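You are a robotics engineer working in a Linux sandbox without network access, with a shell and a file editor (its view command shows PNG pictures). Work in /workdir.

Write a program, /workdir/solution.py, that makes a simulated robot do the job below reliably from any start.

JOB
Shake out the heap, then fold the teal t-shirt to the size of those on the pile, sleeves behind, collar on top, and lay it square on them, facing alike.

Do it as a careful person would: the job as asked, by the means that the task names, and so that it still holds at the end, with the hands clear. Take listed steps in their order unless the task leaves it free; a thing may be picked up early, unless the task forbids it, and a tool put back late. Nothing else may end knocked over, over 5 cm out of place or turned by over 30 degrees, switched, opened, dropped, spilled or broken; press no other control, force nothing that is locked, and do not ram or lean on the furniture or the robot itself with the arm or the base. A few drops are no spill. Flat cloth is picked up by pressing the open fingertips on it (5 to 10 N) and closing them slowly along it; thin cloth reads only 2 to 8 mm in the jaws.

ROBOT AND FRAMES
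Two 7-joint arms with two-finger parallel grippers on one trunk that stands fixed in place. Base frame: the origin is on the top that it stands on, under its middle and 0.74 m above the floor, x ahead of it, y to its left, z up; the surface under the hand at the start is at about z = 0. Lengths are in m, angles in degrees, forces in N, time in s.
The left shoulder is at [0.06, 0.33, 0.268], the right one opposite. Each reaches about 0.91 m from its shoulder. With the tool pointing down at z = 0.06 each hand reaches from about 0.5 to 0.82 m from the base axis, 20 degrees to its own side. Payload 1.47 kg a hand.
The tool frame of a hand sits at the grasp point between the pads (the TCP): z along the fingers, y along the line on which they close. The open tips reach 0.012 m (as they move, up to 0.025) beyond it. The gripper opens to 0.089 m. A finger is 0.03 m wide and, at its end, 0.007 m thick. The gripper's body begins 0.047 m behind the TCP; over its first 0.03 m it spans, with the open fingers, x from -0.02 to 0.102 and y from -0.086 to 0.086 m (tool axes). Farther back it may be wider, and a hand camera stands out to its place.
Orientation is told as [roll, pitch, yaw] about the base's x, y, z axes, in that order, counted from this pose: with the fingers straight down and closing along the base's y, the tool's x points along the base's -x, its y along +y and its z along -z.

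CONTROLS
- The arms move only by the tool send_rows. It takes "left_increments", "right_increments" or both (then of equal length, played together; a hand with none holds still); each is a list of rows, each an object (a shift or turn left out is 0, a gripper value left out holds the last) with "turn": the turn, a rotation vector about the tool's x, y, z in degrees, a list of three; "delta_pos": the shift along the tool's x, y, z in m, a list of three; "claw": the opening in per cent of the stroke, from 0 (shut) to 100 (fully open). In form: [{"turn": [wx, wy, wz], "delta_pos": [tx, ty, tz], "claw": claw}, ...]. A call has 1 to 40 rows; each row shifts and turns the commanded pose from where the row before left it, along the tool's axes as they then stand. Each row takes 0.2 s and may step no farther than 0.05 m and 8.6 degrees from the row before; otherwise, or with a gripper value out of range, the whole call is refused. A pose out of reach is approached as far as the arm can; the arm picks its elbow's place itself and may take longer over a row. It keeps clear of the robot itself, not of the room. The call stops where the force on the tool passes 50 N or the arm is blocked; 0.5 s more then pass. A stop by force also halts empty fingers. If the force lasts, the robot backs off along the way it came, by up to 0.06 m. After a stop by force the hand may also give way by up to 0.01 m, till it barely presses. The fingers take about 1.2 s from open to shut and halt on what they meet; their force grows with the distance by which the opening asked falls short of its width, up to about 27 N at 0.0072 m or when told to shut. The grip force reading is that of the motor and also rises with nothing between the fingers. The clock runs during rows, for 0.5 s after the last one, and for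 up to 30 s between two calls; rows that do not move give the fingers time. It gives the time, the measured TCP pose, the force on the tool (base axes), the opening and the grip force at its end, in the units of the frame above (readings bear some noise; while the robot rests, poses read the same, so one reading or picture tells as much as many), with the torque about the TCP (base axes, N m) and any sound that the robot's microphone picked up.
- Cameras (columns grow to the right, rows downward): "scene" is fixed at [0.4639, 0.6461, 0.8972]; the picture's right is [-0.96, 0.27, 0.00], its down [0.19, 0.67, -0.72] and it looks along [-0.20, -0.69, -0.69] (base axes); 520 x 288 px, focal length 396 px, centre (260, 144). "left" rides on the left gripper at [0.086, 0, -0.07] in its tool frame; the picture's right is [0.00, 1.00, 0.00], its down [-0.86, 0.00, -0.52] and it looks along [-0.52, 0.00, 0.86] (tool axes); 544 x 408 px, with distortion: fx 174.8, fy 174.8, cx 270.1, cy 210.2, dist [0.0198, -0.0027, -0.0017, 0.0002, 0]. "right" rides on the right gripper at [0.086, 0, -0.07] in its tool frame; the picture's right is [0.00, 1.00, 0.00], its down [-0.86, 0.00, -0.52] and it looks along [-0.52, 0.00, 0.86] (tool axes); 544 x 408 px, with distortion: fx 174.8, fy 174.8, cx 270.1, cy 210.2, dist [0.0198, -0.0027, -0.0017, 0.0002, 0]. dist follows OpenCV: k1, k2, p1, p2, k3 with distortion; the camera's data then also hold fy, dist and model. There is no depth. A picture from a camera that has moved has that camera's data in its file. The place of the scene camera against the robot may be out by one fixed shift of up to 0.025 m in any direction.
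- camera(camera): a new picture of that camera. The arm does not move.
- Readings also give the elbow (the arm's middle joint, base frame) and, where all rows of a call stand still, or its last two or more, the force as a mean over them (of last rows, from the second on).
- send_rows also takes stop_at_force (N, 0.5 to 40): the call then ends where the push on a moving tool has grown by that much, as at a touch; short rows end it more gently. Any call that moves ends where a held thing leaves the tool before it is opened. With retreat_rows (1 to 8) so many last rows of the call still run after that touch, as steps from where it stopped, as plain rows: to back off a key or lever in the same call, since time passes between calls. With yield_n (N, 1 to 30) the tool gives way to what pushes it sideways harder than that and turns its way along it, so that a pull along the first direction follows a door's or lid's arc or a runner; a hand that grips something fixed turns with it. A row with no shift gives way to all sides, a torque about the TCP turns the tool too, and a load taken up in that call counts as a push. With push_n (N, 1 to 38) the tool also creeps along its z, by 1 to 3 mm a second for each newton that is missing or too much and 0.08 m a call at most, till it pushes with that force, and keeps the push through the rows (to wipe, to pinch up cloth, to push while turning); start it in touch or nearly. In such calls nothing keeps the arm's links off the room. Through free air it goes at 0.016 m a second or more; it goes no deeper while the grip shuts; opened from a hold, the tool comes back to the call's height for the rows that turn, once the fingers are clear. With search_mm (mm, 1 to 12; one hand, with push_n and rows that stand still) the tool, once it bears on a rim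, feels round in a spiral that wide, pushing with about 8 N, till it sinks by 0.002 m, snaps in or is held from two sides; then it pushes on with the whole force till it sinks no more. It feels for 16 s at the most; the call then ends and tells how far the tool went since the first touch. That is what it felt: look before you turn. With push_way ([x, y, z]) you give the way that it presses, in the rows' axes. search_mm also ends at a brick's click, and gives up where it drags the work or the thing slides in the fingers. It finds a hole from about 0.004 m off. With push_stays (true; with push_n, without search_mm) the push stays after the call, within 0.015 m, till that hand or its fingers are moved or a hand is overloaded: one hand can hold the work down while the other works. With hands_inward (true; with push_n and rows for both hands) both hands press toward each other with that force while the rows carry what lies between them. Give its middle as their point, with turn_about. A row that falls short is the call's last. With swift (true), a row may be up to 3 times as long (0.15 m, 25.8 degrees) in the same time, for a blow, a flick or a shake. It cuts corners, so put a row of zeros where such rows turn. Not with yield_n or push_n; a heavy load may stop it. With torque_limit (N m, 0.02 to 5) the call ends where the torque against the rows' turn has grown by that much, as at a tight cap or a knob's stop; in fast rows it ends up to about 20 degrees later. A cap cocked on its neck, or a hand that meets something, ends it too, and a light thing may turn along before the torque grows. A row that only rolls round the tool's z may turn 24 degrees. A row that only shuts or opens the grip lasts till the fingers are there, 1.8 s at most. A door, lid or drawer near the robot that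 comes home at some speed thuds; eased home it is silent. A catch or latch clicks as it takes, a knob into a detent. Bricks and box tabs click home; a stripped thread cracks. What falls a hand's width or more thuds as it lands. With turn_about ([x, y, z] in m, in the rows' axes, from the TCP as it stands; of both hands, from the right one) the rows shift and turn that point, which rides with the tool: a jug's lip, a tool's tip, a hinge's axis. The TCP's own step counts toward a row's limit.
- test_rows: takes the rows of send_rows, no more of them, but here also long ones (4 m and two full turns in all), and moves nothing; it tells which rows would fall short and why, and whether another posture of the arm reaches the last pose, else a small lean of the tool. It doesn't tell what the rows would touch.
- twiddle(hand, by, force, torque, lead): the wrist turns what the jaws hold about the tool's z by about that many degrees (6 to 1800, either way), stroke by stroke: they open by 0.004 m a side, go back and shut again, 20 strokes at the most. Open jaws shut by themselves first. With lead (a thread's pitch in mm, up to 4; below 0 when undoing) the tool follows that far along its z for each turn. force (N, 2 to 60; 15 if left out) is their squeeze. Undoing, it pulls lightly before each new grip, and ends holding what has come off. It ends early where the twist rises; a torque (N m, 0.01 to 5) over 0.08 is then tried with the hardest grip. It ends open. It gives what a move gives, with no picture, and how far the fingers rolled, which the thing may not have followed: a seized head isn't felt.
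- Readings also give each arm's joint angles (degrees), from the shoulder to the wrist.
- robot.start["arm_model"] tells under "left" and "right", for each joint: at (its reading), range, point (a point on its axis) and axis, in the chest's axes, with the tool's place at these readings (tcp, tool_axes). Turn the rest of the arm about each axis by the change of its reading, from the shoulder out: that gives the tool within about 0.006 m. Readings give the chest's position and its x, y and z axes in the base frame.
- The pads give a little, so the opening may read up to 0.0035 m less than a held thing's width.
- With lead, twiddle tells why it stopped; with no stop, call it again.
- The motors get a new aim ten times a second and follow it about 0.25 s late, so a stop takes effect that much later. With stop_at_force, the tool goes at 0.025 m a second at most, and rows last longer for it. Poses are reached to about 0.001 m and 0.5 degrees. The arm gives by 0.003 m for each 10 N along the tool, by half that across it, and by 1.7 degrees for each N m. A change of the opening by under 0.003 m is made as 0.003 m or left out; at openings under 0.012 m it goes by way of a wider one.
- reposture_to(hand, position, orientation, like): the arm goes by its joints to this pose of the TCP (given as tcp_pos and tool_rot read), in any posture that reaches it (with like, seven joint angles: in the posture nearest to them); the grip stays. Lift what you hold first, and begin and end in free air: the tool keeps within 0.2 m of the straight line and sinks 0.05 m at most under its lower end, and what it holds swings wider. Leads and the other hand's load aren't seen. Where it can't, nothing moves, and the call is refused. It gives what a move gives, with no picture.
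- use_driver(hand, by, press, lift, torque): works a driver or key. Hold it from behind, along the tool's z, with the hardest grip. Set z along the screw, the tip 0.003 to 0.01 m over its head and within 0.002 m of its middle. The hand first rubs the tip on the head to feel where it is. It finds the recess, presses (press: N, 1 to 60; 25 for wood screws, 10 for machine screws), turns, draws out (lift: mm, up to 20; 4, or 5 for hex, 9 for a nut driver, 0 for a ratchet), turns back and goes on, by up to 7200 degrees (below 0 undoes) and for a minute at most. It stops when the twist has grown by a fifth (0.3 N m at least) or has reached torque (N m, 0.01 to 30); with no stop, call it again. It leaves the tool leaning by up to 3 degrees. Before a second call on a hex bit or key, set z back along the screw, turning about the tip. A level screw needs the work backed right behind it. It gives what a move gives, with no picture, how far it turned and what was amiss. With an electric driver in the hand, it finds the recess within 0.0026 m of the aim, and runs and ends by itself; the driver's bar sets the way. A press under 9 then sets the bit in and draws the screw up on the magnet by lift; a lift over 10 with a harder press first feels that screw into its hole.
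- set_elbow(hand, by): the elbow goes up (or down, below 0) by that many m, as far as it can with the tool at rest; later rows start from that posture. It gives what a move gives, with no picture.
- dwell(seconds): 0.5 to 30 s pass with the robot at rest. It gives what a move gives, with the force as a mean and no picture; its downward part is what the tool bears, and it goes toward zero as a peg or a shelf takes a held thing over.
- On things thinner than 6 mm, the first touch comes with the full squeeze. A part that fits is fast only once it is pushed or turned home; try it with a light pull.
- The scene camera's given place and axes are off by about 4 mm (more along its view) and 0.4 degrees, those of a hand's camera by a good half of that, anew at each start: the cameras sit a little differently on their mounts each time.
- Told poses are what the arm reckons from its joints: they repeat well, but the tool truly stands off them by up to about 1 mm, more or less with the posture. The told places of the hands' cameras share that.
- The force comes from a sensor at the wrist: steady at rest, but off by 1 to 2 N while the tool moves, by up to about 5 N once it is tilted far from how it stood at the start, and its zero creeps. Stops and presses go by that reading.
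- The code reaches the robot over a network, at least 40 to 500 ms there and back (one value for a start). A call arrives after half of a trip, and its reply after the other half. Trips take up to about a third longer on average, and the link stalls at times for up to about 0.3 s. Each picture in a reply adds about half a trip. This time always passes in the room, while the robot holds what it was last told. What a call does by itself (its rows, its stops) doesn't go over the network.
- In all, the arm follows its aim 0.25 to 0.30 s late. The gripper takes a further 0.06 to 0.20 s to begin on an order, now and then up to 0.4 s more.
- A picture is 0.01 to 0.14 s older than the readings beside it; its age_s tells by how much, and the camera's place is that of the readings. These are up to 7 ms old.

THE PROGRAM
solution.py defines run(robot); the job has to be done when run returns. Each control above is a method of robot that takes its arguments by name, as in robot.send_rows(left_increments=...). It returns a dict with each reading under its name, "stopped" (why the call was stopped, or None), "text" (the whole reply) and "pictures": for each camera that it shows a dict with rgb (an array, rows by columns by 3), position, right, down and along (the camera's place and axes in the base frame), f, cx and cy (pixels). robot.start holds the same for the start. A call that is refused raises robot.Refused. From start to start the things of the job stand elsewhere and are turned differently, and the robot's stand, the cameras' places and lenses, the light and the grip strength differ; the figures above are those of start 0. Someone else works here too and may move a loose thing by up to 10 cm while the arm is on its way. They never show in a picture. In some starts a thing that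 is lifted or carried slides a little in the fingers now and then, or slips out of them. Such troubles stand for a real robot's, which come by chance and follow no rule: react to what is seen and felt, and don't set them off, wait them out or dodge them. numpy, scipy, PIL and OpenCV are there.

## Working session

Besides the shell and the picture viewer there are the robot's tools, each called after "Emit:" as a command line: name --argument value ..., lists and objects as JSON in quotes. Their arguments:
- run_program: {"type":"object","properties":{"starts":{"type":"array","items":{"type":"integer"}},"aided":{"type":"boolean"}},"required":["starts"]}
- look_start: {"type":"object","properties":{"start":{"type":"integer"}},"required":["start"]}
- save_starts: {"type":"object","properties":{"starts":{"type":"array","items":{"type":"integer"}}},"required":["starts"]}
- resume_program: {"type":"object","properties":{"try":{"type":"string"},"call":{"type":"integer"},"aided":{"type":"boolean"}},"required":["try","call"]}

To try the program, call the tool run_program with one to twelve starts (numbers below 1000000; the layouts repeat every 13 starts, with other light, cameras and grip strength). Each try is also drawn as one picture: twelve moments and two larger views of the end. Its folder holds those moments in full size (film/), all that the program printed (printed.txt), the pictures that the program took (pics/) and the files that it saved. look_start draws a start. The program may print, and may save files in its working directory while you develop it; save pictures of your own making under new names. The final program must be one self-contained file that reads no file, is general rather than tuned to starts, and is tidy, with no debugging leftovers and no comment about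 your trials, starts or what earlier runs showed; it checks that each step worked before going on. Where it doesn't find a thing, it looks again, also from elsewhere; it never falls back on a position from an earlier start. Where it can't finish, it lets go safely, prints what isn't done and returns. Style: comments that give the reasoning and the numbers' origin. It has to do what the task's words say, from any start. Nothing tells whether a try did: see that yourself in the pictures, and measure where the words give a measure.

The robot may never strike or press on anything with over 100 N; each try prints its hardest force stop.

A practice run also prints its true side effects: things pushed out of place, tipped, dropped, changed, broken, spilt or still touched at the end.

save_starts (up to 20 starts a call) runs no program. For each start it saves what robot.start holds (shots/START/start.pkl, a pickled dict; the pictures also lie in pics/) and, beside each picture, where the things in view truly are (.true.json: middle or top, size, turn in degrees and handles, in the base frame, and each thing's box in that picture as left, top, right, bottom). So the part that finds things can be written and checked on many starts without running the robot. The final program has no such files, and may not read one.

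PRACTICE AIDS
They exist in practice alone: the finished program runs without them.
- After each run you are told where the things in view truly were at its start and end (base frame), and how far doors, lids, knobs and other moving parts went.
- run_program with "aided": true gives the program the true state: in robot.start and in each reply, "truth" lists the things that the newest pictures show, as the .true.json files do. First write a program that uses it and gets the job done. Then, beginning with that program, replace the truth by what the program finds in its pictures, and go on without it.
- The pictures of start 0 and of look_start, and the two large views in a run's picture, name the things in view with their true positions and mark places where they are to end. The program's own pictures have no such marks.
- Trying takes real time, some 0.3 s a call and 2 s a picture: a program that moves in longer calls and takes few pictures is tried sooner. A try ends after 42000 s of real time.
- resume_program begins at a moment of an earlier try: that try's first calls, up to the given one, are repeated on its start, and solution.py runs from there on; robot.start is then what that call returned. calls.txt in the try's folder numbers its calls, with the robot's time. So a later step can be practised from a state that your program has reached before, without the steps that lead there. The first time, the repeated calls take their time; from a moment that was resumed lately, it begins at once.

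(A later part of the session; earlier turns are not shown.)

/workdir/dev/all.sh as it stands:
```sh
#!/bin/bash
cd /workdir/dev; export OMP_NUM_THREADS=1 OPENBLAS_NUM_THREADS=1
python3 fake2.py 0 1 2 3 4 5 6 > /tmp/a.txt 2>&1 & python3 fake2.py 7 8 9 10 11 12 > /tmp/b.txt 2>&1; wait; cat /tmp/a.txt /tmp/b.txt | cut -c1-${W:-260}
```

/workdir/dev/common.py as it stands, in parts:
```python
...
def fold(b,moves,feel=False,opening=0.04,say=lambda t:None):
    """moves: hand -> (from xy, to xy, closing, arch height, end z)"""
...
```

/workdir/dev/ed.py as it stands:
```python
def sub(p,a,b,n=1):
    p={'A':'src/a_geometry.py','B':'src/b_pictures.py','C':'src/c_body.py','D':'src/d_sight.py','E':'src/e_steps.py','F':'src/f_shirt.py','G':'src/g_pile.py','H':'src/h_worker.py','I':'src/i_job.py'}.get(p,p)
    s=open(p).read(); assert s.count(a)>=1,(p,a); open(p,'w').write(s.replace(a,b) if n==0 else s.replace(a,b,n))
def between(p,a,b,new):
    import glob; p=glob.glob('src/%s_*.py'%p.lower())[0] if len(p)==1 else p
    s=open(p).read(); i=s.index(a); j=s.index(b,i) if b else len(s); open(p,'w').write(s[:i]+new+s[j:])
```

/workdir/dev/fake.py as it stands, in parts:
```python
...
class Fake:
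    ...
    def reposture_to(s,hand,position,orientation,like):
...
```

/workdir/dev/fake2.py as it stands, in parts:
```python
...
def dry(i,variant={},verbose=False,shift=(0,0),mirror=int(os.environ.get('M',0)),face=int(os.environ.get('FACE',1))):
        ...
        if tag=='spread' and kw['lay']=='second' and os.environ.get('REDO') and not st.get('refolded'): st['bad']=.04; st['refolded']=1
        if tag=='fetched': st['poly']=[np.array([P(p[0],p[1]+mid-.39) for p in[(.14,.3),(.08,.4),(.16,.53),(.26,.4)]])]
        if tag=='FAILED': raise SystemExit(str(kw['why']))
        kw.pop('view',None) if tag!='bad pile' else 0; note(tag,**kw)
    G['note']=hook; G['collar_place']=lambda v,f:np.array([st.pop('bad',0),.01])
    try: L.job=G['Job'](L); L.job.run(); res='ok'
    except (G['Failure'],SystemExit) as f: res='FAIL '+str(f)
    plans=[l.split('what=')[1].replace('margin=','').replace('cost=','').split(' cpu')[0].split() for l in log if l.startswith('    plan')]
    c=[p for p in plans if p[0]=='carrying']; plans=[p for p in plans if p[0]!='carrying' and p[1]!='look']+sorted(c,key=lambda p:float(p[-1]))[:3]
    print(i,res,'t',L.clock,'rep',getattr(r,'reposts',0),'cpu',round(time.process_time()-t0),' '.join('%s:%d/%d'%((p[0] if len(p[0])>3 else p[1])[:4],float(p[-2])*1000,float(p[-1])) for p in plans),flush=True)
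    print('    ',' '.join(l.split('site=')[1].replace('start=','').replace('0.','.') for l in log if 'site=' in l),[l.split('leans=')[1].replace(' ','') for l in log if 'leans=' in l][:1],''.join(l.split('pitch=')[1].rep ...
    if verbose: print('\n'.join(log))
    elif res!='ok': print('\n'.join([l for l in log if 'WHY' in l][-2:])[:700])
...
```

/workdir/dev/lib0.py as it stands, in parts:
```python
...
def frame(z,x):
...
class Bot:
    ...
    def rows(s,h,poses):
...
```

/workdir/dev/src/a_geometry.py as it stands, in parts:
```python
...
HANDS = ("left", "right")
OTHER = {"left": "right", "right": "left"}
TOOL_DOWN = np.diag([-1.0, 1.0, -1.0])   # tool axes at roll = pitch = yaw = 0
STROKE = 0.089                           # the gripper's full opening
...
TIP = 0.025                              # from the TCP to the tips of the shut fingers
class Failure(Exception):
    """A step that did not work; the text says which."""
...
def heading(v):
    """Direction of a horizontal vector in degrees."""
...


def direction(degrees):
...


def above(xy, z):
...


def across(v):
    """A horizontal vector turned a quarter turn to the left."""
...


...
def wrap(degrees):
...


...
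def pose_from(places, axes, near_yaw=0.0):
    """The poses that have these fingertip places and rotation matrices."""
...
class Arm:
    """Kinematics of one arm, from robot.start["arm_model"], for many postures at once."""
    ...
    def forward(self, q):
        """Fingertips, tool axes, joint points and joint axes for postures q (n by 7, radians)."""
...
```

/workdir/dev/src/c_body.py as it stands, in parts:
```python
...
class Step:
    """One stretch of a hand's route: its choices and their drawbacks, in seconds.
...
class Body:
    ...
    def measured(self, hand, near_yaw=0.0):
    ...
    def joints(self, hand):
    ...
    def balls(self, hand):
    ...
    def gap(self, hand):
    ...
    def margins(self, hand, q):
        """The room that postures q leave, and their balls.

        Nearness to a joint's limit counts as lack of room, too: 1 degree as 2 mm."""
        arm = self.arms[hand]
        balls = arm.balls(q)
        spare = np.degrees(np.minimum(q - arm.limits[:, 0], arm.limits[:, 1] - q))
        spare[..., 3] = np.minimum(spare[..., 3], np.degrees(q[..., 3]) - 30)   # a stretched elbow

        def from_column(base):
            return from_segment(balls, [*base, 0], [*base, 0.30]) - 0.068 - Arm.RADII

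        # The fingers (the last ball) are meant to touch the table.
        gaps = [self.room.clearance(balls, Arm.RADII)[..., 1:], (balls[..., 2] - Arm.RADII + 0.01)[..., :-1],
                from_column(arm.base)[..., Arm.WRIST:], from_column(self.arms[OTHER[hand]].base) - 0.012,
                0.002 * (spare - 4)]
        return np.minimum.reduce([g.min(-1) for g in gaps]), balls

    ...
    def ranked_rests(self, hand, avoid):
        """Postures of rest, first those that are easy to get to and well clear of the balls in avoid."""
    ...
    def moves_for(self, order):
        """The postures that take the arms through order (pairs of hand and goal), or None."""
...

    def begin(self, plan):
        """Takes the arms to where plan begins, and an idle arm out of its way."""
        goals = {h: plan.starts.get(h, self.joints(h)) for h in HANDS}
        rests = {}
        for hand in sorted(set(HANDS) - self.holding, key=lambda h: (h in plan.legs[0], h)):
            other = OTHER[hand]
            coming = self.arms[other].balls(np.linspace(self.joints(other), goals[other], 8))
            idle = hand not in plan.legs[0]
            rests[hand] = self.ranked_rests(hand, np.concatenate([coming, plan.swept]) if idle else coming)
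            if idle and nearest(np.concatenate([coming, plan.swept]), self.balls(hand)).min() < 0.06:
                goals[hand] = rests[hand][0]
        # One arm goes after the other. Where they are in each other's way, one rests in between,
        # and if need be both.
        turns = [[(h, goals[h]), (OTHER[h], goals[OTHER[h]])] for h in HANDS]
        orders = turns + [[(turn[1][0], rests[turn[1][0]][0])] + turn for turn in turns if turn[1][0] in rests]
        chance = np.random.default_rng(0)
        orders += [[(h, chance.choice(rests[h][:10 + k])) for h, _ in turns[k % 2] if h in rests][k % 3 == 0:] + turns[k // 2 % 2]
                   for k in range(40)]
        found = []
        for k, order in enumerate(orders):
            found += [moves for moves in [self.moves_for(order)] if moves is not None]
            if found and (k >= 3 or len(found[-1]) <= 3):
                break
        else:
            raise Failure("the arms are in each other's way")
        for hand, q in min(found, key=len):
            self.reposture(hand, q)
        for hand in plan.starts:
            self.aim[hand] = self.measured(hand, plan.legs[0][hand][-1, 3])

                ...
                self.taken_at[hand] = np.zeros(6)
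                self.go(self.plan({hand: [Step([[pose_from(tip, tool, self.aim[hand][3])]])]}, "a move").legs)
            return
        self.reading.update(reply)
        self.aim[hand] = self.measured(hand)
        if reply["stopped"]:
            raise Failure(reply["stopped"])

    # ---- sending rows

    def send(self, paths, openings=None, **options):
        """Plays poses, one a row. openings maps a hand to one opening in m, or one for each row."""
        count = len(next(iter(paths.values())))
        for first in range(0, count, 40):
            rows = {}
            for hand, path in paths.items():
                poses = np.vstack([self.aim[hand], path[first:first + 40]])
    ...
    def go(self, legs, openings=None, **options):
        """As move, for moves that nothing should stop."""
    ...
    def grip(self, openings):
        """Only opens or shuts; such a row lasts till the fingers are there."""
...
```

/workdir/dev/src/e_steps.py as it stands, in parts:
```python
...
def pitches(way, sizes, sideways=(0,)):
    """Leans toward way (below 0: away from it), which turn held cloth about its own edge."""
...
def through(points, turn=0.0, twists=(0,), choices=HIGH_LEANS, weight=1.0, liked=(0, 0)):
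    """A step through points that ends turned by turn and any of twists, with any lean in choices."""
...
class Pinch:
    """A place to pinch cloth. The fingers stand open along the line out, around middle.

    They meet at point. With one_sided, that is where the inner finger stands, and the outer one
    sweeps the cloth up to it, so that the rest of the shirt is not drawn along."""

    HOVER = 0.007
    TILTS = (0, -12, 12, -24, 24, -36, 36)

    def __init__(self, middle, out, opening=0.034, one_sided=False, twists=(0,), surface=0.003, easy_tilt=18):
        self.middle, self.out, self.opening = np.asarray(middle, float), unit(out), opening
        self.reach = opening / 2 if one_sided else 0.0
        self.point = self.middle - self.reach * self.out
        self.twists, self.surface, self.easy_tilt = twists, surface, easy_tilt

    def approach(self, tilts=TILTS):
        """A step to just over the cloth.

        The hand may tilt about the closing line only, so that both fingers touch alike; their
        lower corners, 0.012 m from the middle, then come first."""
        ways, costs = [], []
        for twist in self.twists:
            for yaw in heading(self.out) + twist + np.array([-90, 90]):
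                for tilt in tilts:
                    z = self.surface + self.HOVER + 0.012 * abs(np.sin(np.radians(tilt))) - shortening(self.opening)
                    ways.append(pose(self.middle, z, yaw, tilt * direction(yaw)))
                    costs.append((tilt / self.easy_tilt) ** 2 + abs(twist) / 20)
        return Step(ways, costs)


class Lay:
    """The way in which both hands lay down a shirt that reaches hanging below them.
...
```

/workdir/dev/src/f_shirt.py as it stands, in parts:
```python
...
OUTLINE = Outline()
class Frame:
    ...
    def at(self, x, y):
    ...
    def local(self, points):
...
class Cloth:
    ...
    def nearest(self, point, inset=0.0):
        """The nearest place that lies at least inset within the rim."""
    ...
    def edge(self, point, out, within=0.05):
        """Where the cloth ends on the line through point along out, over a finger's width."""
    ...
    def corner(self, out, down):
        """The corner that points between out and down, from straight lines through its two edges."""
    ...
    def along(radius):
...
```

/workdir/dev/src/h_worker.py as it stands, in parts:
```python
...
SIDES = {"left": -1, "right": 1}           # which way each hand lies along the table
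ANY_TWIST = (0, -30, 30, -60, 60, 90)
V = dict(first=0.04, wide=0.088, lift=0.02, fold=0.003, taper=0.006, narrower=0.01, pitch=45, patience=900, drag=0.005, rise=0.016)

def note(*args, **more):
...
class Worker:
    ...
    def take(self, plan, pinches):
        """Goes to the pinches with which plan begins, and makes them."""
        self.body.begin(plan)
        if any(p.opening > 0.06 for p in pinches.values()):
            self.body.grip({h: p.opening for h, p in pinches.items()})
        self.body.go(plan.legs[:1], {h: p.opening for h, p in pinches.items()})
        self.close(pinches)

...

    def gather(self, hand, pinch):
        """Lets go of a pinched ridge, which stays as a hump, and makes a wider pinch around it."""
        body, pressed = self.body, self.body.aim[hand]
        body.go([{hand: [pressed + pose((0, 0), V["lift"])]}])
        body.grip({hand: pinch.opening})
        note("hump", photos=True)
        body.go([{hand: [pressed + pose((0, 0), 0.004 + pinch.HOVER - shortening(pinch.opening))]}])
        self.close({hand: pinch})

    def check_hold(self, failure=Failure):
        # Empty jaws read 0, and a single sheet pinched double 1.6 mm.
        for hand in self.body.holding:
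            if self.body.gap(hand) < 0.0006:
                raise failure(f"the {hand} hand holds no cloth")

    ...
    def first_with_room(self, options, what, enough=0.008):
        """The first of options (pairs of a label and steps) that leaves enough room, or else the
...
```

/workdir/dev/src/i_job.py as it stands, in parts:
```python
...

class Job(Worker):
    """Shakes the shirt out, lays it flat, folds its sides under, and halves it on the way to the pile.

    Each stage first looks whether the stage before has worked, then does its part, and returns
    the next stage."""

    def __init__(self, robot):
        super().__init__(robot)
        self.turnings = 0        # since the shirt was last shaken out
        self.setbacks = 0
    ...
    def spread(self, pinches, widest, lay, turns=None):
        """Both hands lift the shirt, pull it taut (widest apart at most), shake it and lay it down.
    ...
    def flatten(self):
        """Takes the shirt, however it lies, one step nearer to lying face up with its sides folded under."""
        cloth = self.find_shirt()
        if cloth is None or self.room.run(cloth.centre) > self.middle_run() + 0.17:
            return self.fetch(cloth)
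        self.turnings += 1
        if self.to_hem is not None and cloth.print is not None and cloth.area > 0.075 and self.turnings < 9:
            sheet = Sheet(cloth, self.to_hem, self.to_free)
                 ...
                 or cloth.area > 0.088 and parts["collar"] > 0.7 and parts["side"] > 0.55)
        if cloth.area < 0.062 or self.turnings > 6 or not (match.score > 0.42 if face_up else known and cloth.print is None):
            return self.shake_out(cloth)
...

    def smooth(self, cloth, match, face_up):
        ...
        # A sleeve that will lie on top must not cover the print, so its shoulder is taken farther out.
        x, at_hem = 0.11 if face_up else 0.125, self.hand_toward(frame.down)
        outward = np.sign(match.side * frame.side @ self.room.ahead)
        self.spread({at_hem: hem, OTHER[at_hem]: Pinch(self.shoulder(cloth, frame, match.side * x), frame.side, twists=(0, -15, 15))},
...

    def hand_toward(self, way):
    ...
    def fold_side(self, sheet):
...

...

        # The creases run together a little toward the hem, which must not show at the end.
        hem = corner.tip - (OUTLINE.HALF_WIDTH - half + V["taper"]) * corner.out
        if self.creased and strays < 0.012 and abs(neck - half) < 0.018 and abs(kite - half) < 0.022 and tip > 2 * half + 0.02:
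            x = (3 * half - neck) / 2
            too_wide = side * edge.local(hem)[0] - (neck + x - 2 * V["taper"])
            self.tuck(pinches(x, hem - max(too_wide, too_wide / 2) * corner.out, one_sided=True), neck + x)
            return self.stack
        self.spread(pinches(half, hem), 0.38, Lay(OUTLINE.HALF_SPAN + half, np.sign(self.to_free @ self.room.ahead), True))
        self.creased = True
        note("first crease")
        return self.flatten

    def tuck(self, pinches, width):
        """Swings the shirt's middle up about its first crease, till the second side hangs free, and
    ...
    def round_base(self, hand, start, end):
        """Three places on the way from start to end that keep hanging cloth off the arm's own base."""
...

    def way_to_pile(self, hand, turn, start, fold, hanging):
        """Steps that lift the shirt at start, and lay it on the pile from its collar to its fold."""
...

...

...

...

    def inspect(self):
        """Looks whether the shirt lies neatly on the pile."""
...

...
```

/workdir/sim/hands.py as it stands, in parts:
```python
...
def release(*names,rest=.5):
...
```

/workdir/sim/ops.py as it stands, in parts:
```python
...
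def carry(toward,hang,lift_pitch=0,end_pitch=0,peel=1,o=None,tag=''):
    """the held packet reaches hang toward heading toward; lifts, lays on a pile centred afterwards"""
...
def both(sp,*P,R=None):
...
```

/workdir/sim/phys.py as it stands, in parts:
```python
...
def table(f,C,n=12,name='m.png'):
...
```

```bash
cd /workdir/dev; python3 - <<'E'
from ed import *
# own shoulder
sub('C',"""        # The fingers (the last ball) are meant to touch the table.
""","""        from_shoulder = np.linalg.norm(balls - balls[..., 1:2, :], axis=-1) - Arm.WIDE_RADII[1] - Arm.RADII
        # The fingers (the last ball) are meant to touch the table.
""")
sub('C',"""                0.002 * (spare - 4)]""","""                from_shoulder[..., Arm.WRIST:], 0.002 * (spare - 4)]""")
between('C',"    def begin(self, plan):","    # ---- sending rows",'''    def moves_to(self, plan):
        """The postures that take the arms to where plan begins, and an idle arm out of its way."""
        goals = {h: plan.starts.get(h, self.joints(h)) for h in HANDS}
        rests = {}
        for hand in sorted(set(HANDS) - self.holding, key=lambda h: (h in plan.legs[0], h)):
            other = OTHER[hand]
            coming = self.arms[other].balls(np.linspace(self.joints(other), goals[other], 8))
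            idle = hand not in plan.legs[0]
            rests[hand] = self.ranked_rests(hand, np.concatenate([coming, plan.swept]) if idle else coming)
            if idle and nearest(np.concatenate([coming, plan.swept]), self.balls(hand)).min() < 0.06:
                goals[hand] = rests[hand][0]
        # One arm goes after the other. Where they are in each other's way, one rests in between,
        # and if need be both.
        turns = [[(h, goals[h]), (OTHER[h], goals[OTHER[h]])] for h in HANDS]
        orders = turns + [[(turn[1][0], rests[turn[1][0]][0])] + turn for turn in turns if turn[1][0] in rests]
        chance = np.random.default_rng(0)
        for k in range(40):
            resting = [(h, chance.choice(rests[h][:10 + k])) for h, _ in turns[k % 2] if h in rests]
            orders.append(resting[k % 3 == 0:] + turns[k // 2 % 2])
        found = []
        for k, order in enumerate(orders):
            found += [moves for moves in [self.moves_for(order)] if moves is not None]
            if found and (k >= 3 or len(found[-1]) <= 3):
                return min(found, key=len)
        raise Failure("the arms are in each other's way")

    def begin(self, plan):
        """Takes the arms to where plan begins. Should the robot choose another posture than the one
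        asked for, the rest of the way is worked out anew."""
        if not any(all(self.reposture(hand, q) for hand, q in self.moves_to(plan)) for _ in range(3)):
            raise Failure("the arms do not take the postures asked for")
        for hand in plan.starts:
            self.aim[hand] = self.measured(hand, plan.legs[0][hand][-1, 3])

    def swing(self, hand, q):
        tip, tool = (a[0] for a in self.arms[hand].forward(q[None])[:2])
        self.reading.update(self.robot.reposture_to(
            hand=hand, position=(tip - TIP * tool[:, 2]).tolist(), like=np.degrees(q).tolist(),
            orientation=Rotation.from_matrix(tool @ TOOL_DOWN).as_euler("xyz", degrees=True).tolist()))
        self.aim[hand] = self.measured(hand)
        return self.reading["stopped"]

    def reposture(self, hand, q, halvings=2):
        """Goes to posture q, and tells whether the arm stands so."""
        arm, before = self.arms[hand], self.joints(hand)
        try:
            stopped = self.swing(hand, q)
            if stopped:
                # The way back is the only one that is known to be free.
                with suppress(self.robot.Refused):
                    self.swing(hand, before)
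                raise Failure(stopped)
        except self.robot.Refused:
            # The robot refuses a swing that strays far from the straight line. Its halves stray
            # less, and a quarter is short enough to be done in rows.
            if halvings:
                return all(self.reposture(hand, part, halvings - 1) for part in ((before + q) / 2, q))
            self.taken_at[hand] = np.zeros(6)
            goal = pose_from(*arm.forward(q[None])[:2], self.aim[hand][3])
            self.go(self.plan({hand: [Step([goal])]}, "a move").legs)
        return np.linalg.norm(self.balls(hand) - arm.balls(q), axis=1).max() < 0.04

''')
sub('E','''    They meet at point. With one_sided, that is where the inner finger stands, and the outer one
    sweeps the cloth up to it, so that the rest of the shirt is not drawn along."""''','''    They meet at point. With one_sided (0 to 1), that is where the inner finger stands, and the outer
    one sweeps the cloth up to it, so that the rest of the shirt is not drawn along."""''')
sub('E',"one_sided=False","one_sided=0.0"); sub('E',"self.reach = opening / 2 if one_sided else 0.0","self.reach = one_sided * opening / 2")
sub('I',"one_sided=True","one_sided=1")
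between('H',"    def gather(self","    def check_hold","")
sub('H',"V = dict(first=0.04, wide=0.088, lift=0.02, fold=0.003, taper=0.006, narrower=0.01, pitch=45, patience=900, drag=0.005, rise=0.016)",
 "V = dict(two=True, fold=0.003, taper=0.006, narrower=0.011, pitch=45, patience=900, drag=0.005, rise=0.016, endz=0.025)")
sub('I',"""        if cloth.area < 0.062 or self.turnings > 6 or""","""        # Spread by one side it covers 0.08 square metres or more, unless a part is caught in a fold.
        if cloth.area < (0.062 if self.to_hem is None else 0.079) or self.turnings > 6 or""")
sub('I',"""        x, at_hem = 0.11 if face_up else 0.125, self.hand_toward(frame.down)
""","""        # The hem's flap would stay hooked over the line between the hands, if that passed beneath it.
        x, at_hem = 0.14 if crease is not None else 0.115 if face_up else 0.125, self.hand_toward(frame.down)
""")
between('I',"        # The creases run together","        self.creased = True",'''        # The creases run together a little toward the hem, which must not show at the end.
        hem = corner.tip - (OUTLINE.HALF_WIDTH - half - BEND + V["taper"]) * corner.out
        if self.creased and strays < 0.012 and abs(neck - half) < 0.016 and abs(kite - half) < 0.02 and tip > 2 * half + 0.02:
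            x = (3 * half - neck) / 2 + BEND
            too_wide = side * edge.local(hem)[0] - (neck + x - 2 * V["taper"])
            self.tuck(pinches(x, hem - max(too_wide, too_wide / 2) * corner.out, one_sided=1), neck + x)
            return self.stack
        self.spread(pinches(half + BEND, hem), 0.38,
                    Lay(OUTLINE.HALF_SPAN + half + BEND, np.sign(self.to_free @ self.room.ahead), True))
''')
sub('I','''
class Job(Worker):''','''
BEND = 0.0075       # the cloth that the bend of a crease takes up
RIDGE = 0.07        # the height of a ridge that is gathered twice with the whole stroke


class Job(Worker):''')
between('I',"    def way_to_pile(","    def inspect(",'''    def way_to_pile(self, hand, turn, start, fold):
        """Steps that lift the shirt at start, and lay it on the pile from its collar to its fold."""
        pile, hanging = self.room.pile, fold - RIDGE
        onward, high = pile.frame.down, pile.top + hanging + 0.045
        # The bend of the fold takes up 0.01 m.
        over = pile.frame.at(0, (pile.length - fold + 0.01) / 2)
        end, via = over + hanging * onward, self.round_base(hand, start, over)

        def to(points, z, share, pitch, weight):
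            way = direction(heading(onward) + (share - 1) * turn)
            choices = pitches(way, range(-60, 31, 15), (-20, -8, 0, 8, 20))
            # A lean to the side would hang the shirt askew.
            return Step(through([above(p, z) for p in points], share * turn, (0,), choices).choices,
                        weight * (((choices @ way + pitch) / 30) ** 2 + (choices @ across(way) / 7) ** 2))

        # Fingers that point toward the collar bend the hanging shirt so that its sides stay shut.
        pitch = V["pitch"]
        return [Step([[above(start, 0.012)]]), to([start], hanging / 2, 0, 15, 0.7), to([start], hanging + 0.04, 0, 30, 0.7),
                *(to([place], high, share, 30, 0.5) for place, share in zip(via, (0.25, 0.5, 0.75))),
                to([over], high, 1, pitch, 5), Step([[above(over, high - 0.03)]]),
                to([(over + end) / 2], pile.top + hanging / 2 + 0.022, 1, pitch - 5, 3), to([end], pile.top + V["endz"], 1, pitch - 10, 3)]

    def raise_ridge(self, frame, fold):
        """Pinches up a ridge across the strip at fold and leaves it standing; gives its middle.

        A hand at each side keeps it straight, and holds each folded side to the layers above it."""
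        def pinch(x, one_sided=0.0):
            return Pinch(frame.at(x, fold), -frame.down, STROKE, one_sided, surface=0.007, easy_tilt=18 if x else 3)

        options = [{h: pinch(x * side) for h, side in SIDES.items()} for x in (0.048, -0.048, 0.06, -0.06) if V["two"]]
        pinches, plan = self.first_with_room(((o, {h: [p.approach()] for h, p in o.items()})
                                              for o in options + [{h: pinch(0, 0.5)} for h in HANDS[::-1]]), "raising a ridge")
        self.take(plan, pinches)
        note("ridge", gaps=[round(self.body.gap(h) * 1000, 1) for h in pinches], tilts=[round(self.body.aim[h][4:] @ frame.side) for h in pinches], photos=True)
        self.release()
        return np.mean([p.point for p in pinches.values()], 0)

    def to_pile(self, frame, fold):
        """Lifts the strip by a ridge across it at fold, which folds the hem behind, and lays it on the pile.

        The ridge is gathered twice, so that the fingers reach the sleeves beneath it and hold them, too."""
        body, pile = self.body, self.room.pile
        pinch = Pinch(self.raise_ridge(frame, fold), -frame.down, STROKE, 1, surface=0.009, easy_tilt=3)

        def options():
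            for hand, arm in body.arms.items():
                # The wrist cannot turn all round, so the longer way may be the only one.
                swing = wrap(heading(pile.middle - arm.base) - heading(pinch.point - arm.base))
                for turn in wrap(heading(pile.frame.down) - heading(frame.down)) + np.array([0, -360, 360]):
                    if abs(turn - swing) < 240 and np.linalg.norm(pile.middle - arm.base) < 0.8:
                        # Tilted fingers would press beside the middle, and miss a sleeve.
                        yield (hand, turn), {hand: [pinch.approach([0])] + self.way_to_pile(hand, turn, pinch.point, fold)}

        (hand, turn), plan = self.first_with_room(options(), "carrying the folded shirt", 1)
        self.take(plan, {hand: pinch})
        note("gathered", gap=body.gap(hand) * 1000, photos=True)
        note("leans", leans=[hand, round(turn)] + [np.round([l[hand][-1, 4:] @ w, l[hand][-1, 4:] @ across(w)]).astype(int).tolist() for l, w in zip(plan.legs[2:], direction(heading(frame.down) + turn * np.array([0, 0, .25, .5, .75, 1, 1, 1, 1])).T)])
        self.carry(plan.legs[1:4], speed=0.14)
        note("lifted", photos=True)
        self.carry(plan.legs[4:8], speed=0.2)
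        self.carry(plan.legs[8:9], speed=0.025)      # slowly, while the swinging dies down
        note("over pile", photos=True)
        self.carry(plan.legs[9:], speed=0.1)
        note("on pile", photos=True)
        self.release(depth=0.07)

''')
sub('H',"""            self.body.grip({h: p.opening for h, p in pinches.items()})
""","""            self.body.grip({h: p.opening for h, p in pinches.items()})
            note("hump", photos=len(pinches) == 1)
""")
E
sed -i "s/c=\[p for p in plans if p\[0\]=='carrying'\]; plans=\[p for p in plans if p\[0\]!='carrying' and p\[1\]!='look'\]/c=[p for p in plans if p[0]=='carrying']; plans=[p for p in plans if p[0]!='carrying' and p[1]!='look' and (p[0]=='raising' or not os.environ.get('END'))]/" fake2.py
sed -i "s/    print('    ',' '.join(l.split('site=')\[1\].replace('start=','').replace('0.','.') for l in log if 'site=' in l),/    print('    ',/; s/,''.join(l.split('pitch=')\[1\].replace(' ','') for l in log if 'pitch=' in l)) if/) if/" fake2.py
END=1 SITE=1 ./all.sh
```

```text
0 ok t 202.3 rep 42 cpu 13 rais:-22/135 rais:9/11 carr:4/18 carr:2/57
     ["['right',-282,[-30,0],[-60,0],[30,-8],[-15,0],[0,0],[-45,0],[-45,0],[-30,0],[-30,0]]"]
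1 ok t 192.6 rep 40 cpu 13 rais:11/19 carr:27/17 carr:-89/771
     ["['left',-66,[-15,-8],[-30,0],[-30,0],[-30,0],[-30,0],[-45,0],[-45,0],[-45,0],[-30,0]]"]
2 ok t 197.2 rep 35 cpu 13 rais:9/14 carr:3/22 carr:12/30
     ["['right',-268,[-30,0],[-30,0],[0,0],[-30,0],[-30,0],[-30,0],[-30,0],[-30,0],[-45,0]]"]
3 ok t 187.8 rep 39 cpu 13 rais:-22/137 rais:10/11 carr:10/16
     ["['right',-92,[0,0],[-15,0],[-15,0],[-15,0],[-15,0],[-30,0],[-30,0],[-30,0],[-30,0]]"]
4 ok t 206.1 rep 45 cpu 13 rais:-22/137 rais:10/11 carr:5/18
     ["['right',-247,[-30,0],[-60,0],[30,-20],[-15,0],[-30,0],[-45,0],[-45,0],[-45,0],[-30,0]]"]
5 FAIL the arms have no room for carrying the folded shirt t 170.1 rep 42 cpu 16 rais:-28/144 rais:-8/129 rais:-33/155 rais:-10/132 rais:30/0 carr:-81/202 carr:-31/566
     []
  WHY -0.081 left nimble[0] 0.001 at 2/32 d0.17 r0.49 z0.00 yaw168 lean[0. 0.] q[18, 4, 0, 153, 0, 24, 6]
  WHY -0.031 right side[4] -0.031 at 28/38 d0.20 r0.84 z0.25 yaw-95 lean[ 39. -29.] q[120, -27, -36, 137, -52, 100, 14]
      right shelf[7] -0.031 at 23/38 d0.20 r0.79 z0.25 yaw-81 lean[ -3. -24.] q[133, -11, -73, 110, -19, 95, -33]
      right post[14] -0.008 at 36/38 d0.33 r0.86 z0.10 yaw-101 lean[ 38. -13.] q[129, -23, -29, 159, -46, 74, 51]
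      right nimble[0] 0.000 at 23/38 d0.20 r0.79 z0.25 yaw-81 lean[ -3. -24.] q[133, -11, -73, 110, -19, 95, -33]
      right short[0] -0.005 at 23/38 d0.20 r0.79 z0.25 yaw-81 lean[ -3. -24.] q[133, -11, -73, 110, -19, 95, -33]
6 ok t 188.5 rep 35 cpu 13 rais:10/11 carr:18/13 carr:14/19
     ["['right',80,[-15,0],[-15,0],[-30,0],[-45,0],[-15,0],[-45,0],[-45,0],[-30,0],[-15,0]]"]
7 ok t 202.5 rep 49 cpu 15 rais:-24/142 rais:-8/130 rais:-28/153 rais:-10/132 rais:30/1 carr:25/13 carr:3/29
     ["['left',-63,[-30,0],[-30,0],[-30,0],[-30,0],[-30,0],[-45,0],[-45,0],[-30,0],[-15,0]]"]
8 ok t 185.8 rep 35 cpu 12 rais:-22/134 rais:-22/136 rais:-22/136 rais:-22/135 rais:30/1 carr:20/19 carr:20/28 carr:3/96
     ["['right',83,[-15,0],[-30,0],[-45,0],[-30,0],[-30,0],[-30,0],[-30,0],[-15,0],[15,0]]"]
9 ok t 189.7 rep 39 cpu 13 rais:-8/126 rais:9/10 carr:3/22 carr:5/106
     ["['right',-73,[0,0],[-15,0],[-15,0],[-15,0],[-15,0],[-30,0],[-30,0],[-15,0],[0,0]]"]
10 ok t 191.7 rep 38 cpu 15 rais:10/11 carr:30/12 carr:19/20
     ["['right',74,[-15,0],[-15,0],[-30,0],[-30,0],[-30,0],[-30,0],[-30,0],[-15,0],[0,0]]"]
11 ok t 193.3 rep 38 cpu 13 rais:9/12 carr:2/26
     ["['right',-86,[15,0],[-30,0],[-15,0],[-15,0],[-15,0],[-30,0],[-30,0],[-30,0],[-30,0]]"]
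12 ok t 190.0 rep 37 cpu 13 rais:9/11 carr:22/11 carr:9/18
     ["['right',120,[-15,0],[-15,0],[-30,0],[-30,0],[-15,0],[-45,0],[-45,0],[-30,0],[-30,0]]"]
```

```bash
cd /workdir/dev; wc -l src/*; cat all.sh; cat var1.py; cat build.sh; cat ed.py
```

```text
   258 src/a_geometry.py
    92 src/b_pictures.py
   438 src/c_body.py
   135 src/d_sight.py
    89 src/e_steps.py
   245 src/f_shirt.py
    79 src/g_pile.py
   197 src/h_worker.py
   406 src/i_job.py
  1939 total
#!/bin/bash
cd /workdir/dev; export OMP_NUM_THREADS=1 OPENBLAS_NUM_THREADS=1
python3 fake2.py 0 1 2 3 4 5 6 > /tmp/a.txt 2>&1 & python3 fake2.py 7 8 9 10 11 12 > /tmp/b.txt 2>&1; wait; cat /tmp/a.txt /tmp/b.txt | cut -c1-${W:-260}

COMMON=dict(photos=True,limit=7200)
_A=dict(first=0,wide=.088,fold=-.009); _B=dict(first=.04,wide=.088,fold=.003); _C=dict(first=.055,wide=.08,fold=.003)
VARIANTS={i:dict(v,narrower=n) for i,(v,n) in {
0:(_A,.016),1:(_B,.01),2:(_C,.01),3:(_B,.016),4:(_A,.01),5:(_C,.016),6:(_B,.01),7:(_A,.01),8:(_C,.016),9:(_B,.016),10:(_A,.016),11:(_B,.01),12:(_C,.01)}.items()}
#!/bin/bash
# build.sh exp.py : sources + debug + experiment -> solution.py
cd /workdir/dev; cat src/*.py dbg.py "$@" > ../solution.py
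def sub(p,a,b,n=1):
    p={'A':'src/a_geometry.py','B':'src/b_pictures.py','C':'src/c_body.py','D':'src/d_sight.py','E':'src/e_steps.py','F':'src/f_shirt.py','G':'src/g_pile.py','H':'src/h_worker.py','I':'src/i_job.py'}.get(p,p)
    s=open(p).read(); assert s.count(a)>=1,(p,a); open(p,'w').write(s.replace(a,b) if n==0 else s.replace(a,b,n))
def between(p,a,b,new):
    import glob; p=glob.glob('src/%s_*.py'%p.lower())[0] if len(p)==1 else p
    s=open(p).read(); i=s.index(a); j=s.index(b,i) if b else len(s); open(p,'w').write(s[:i]+new+s[j:])
```

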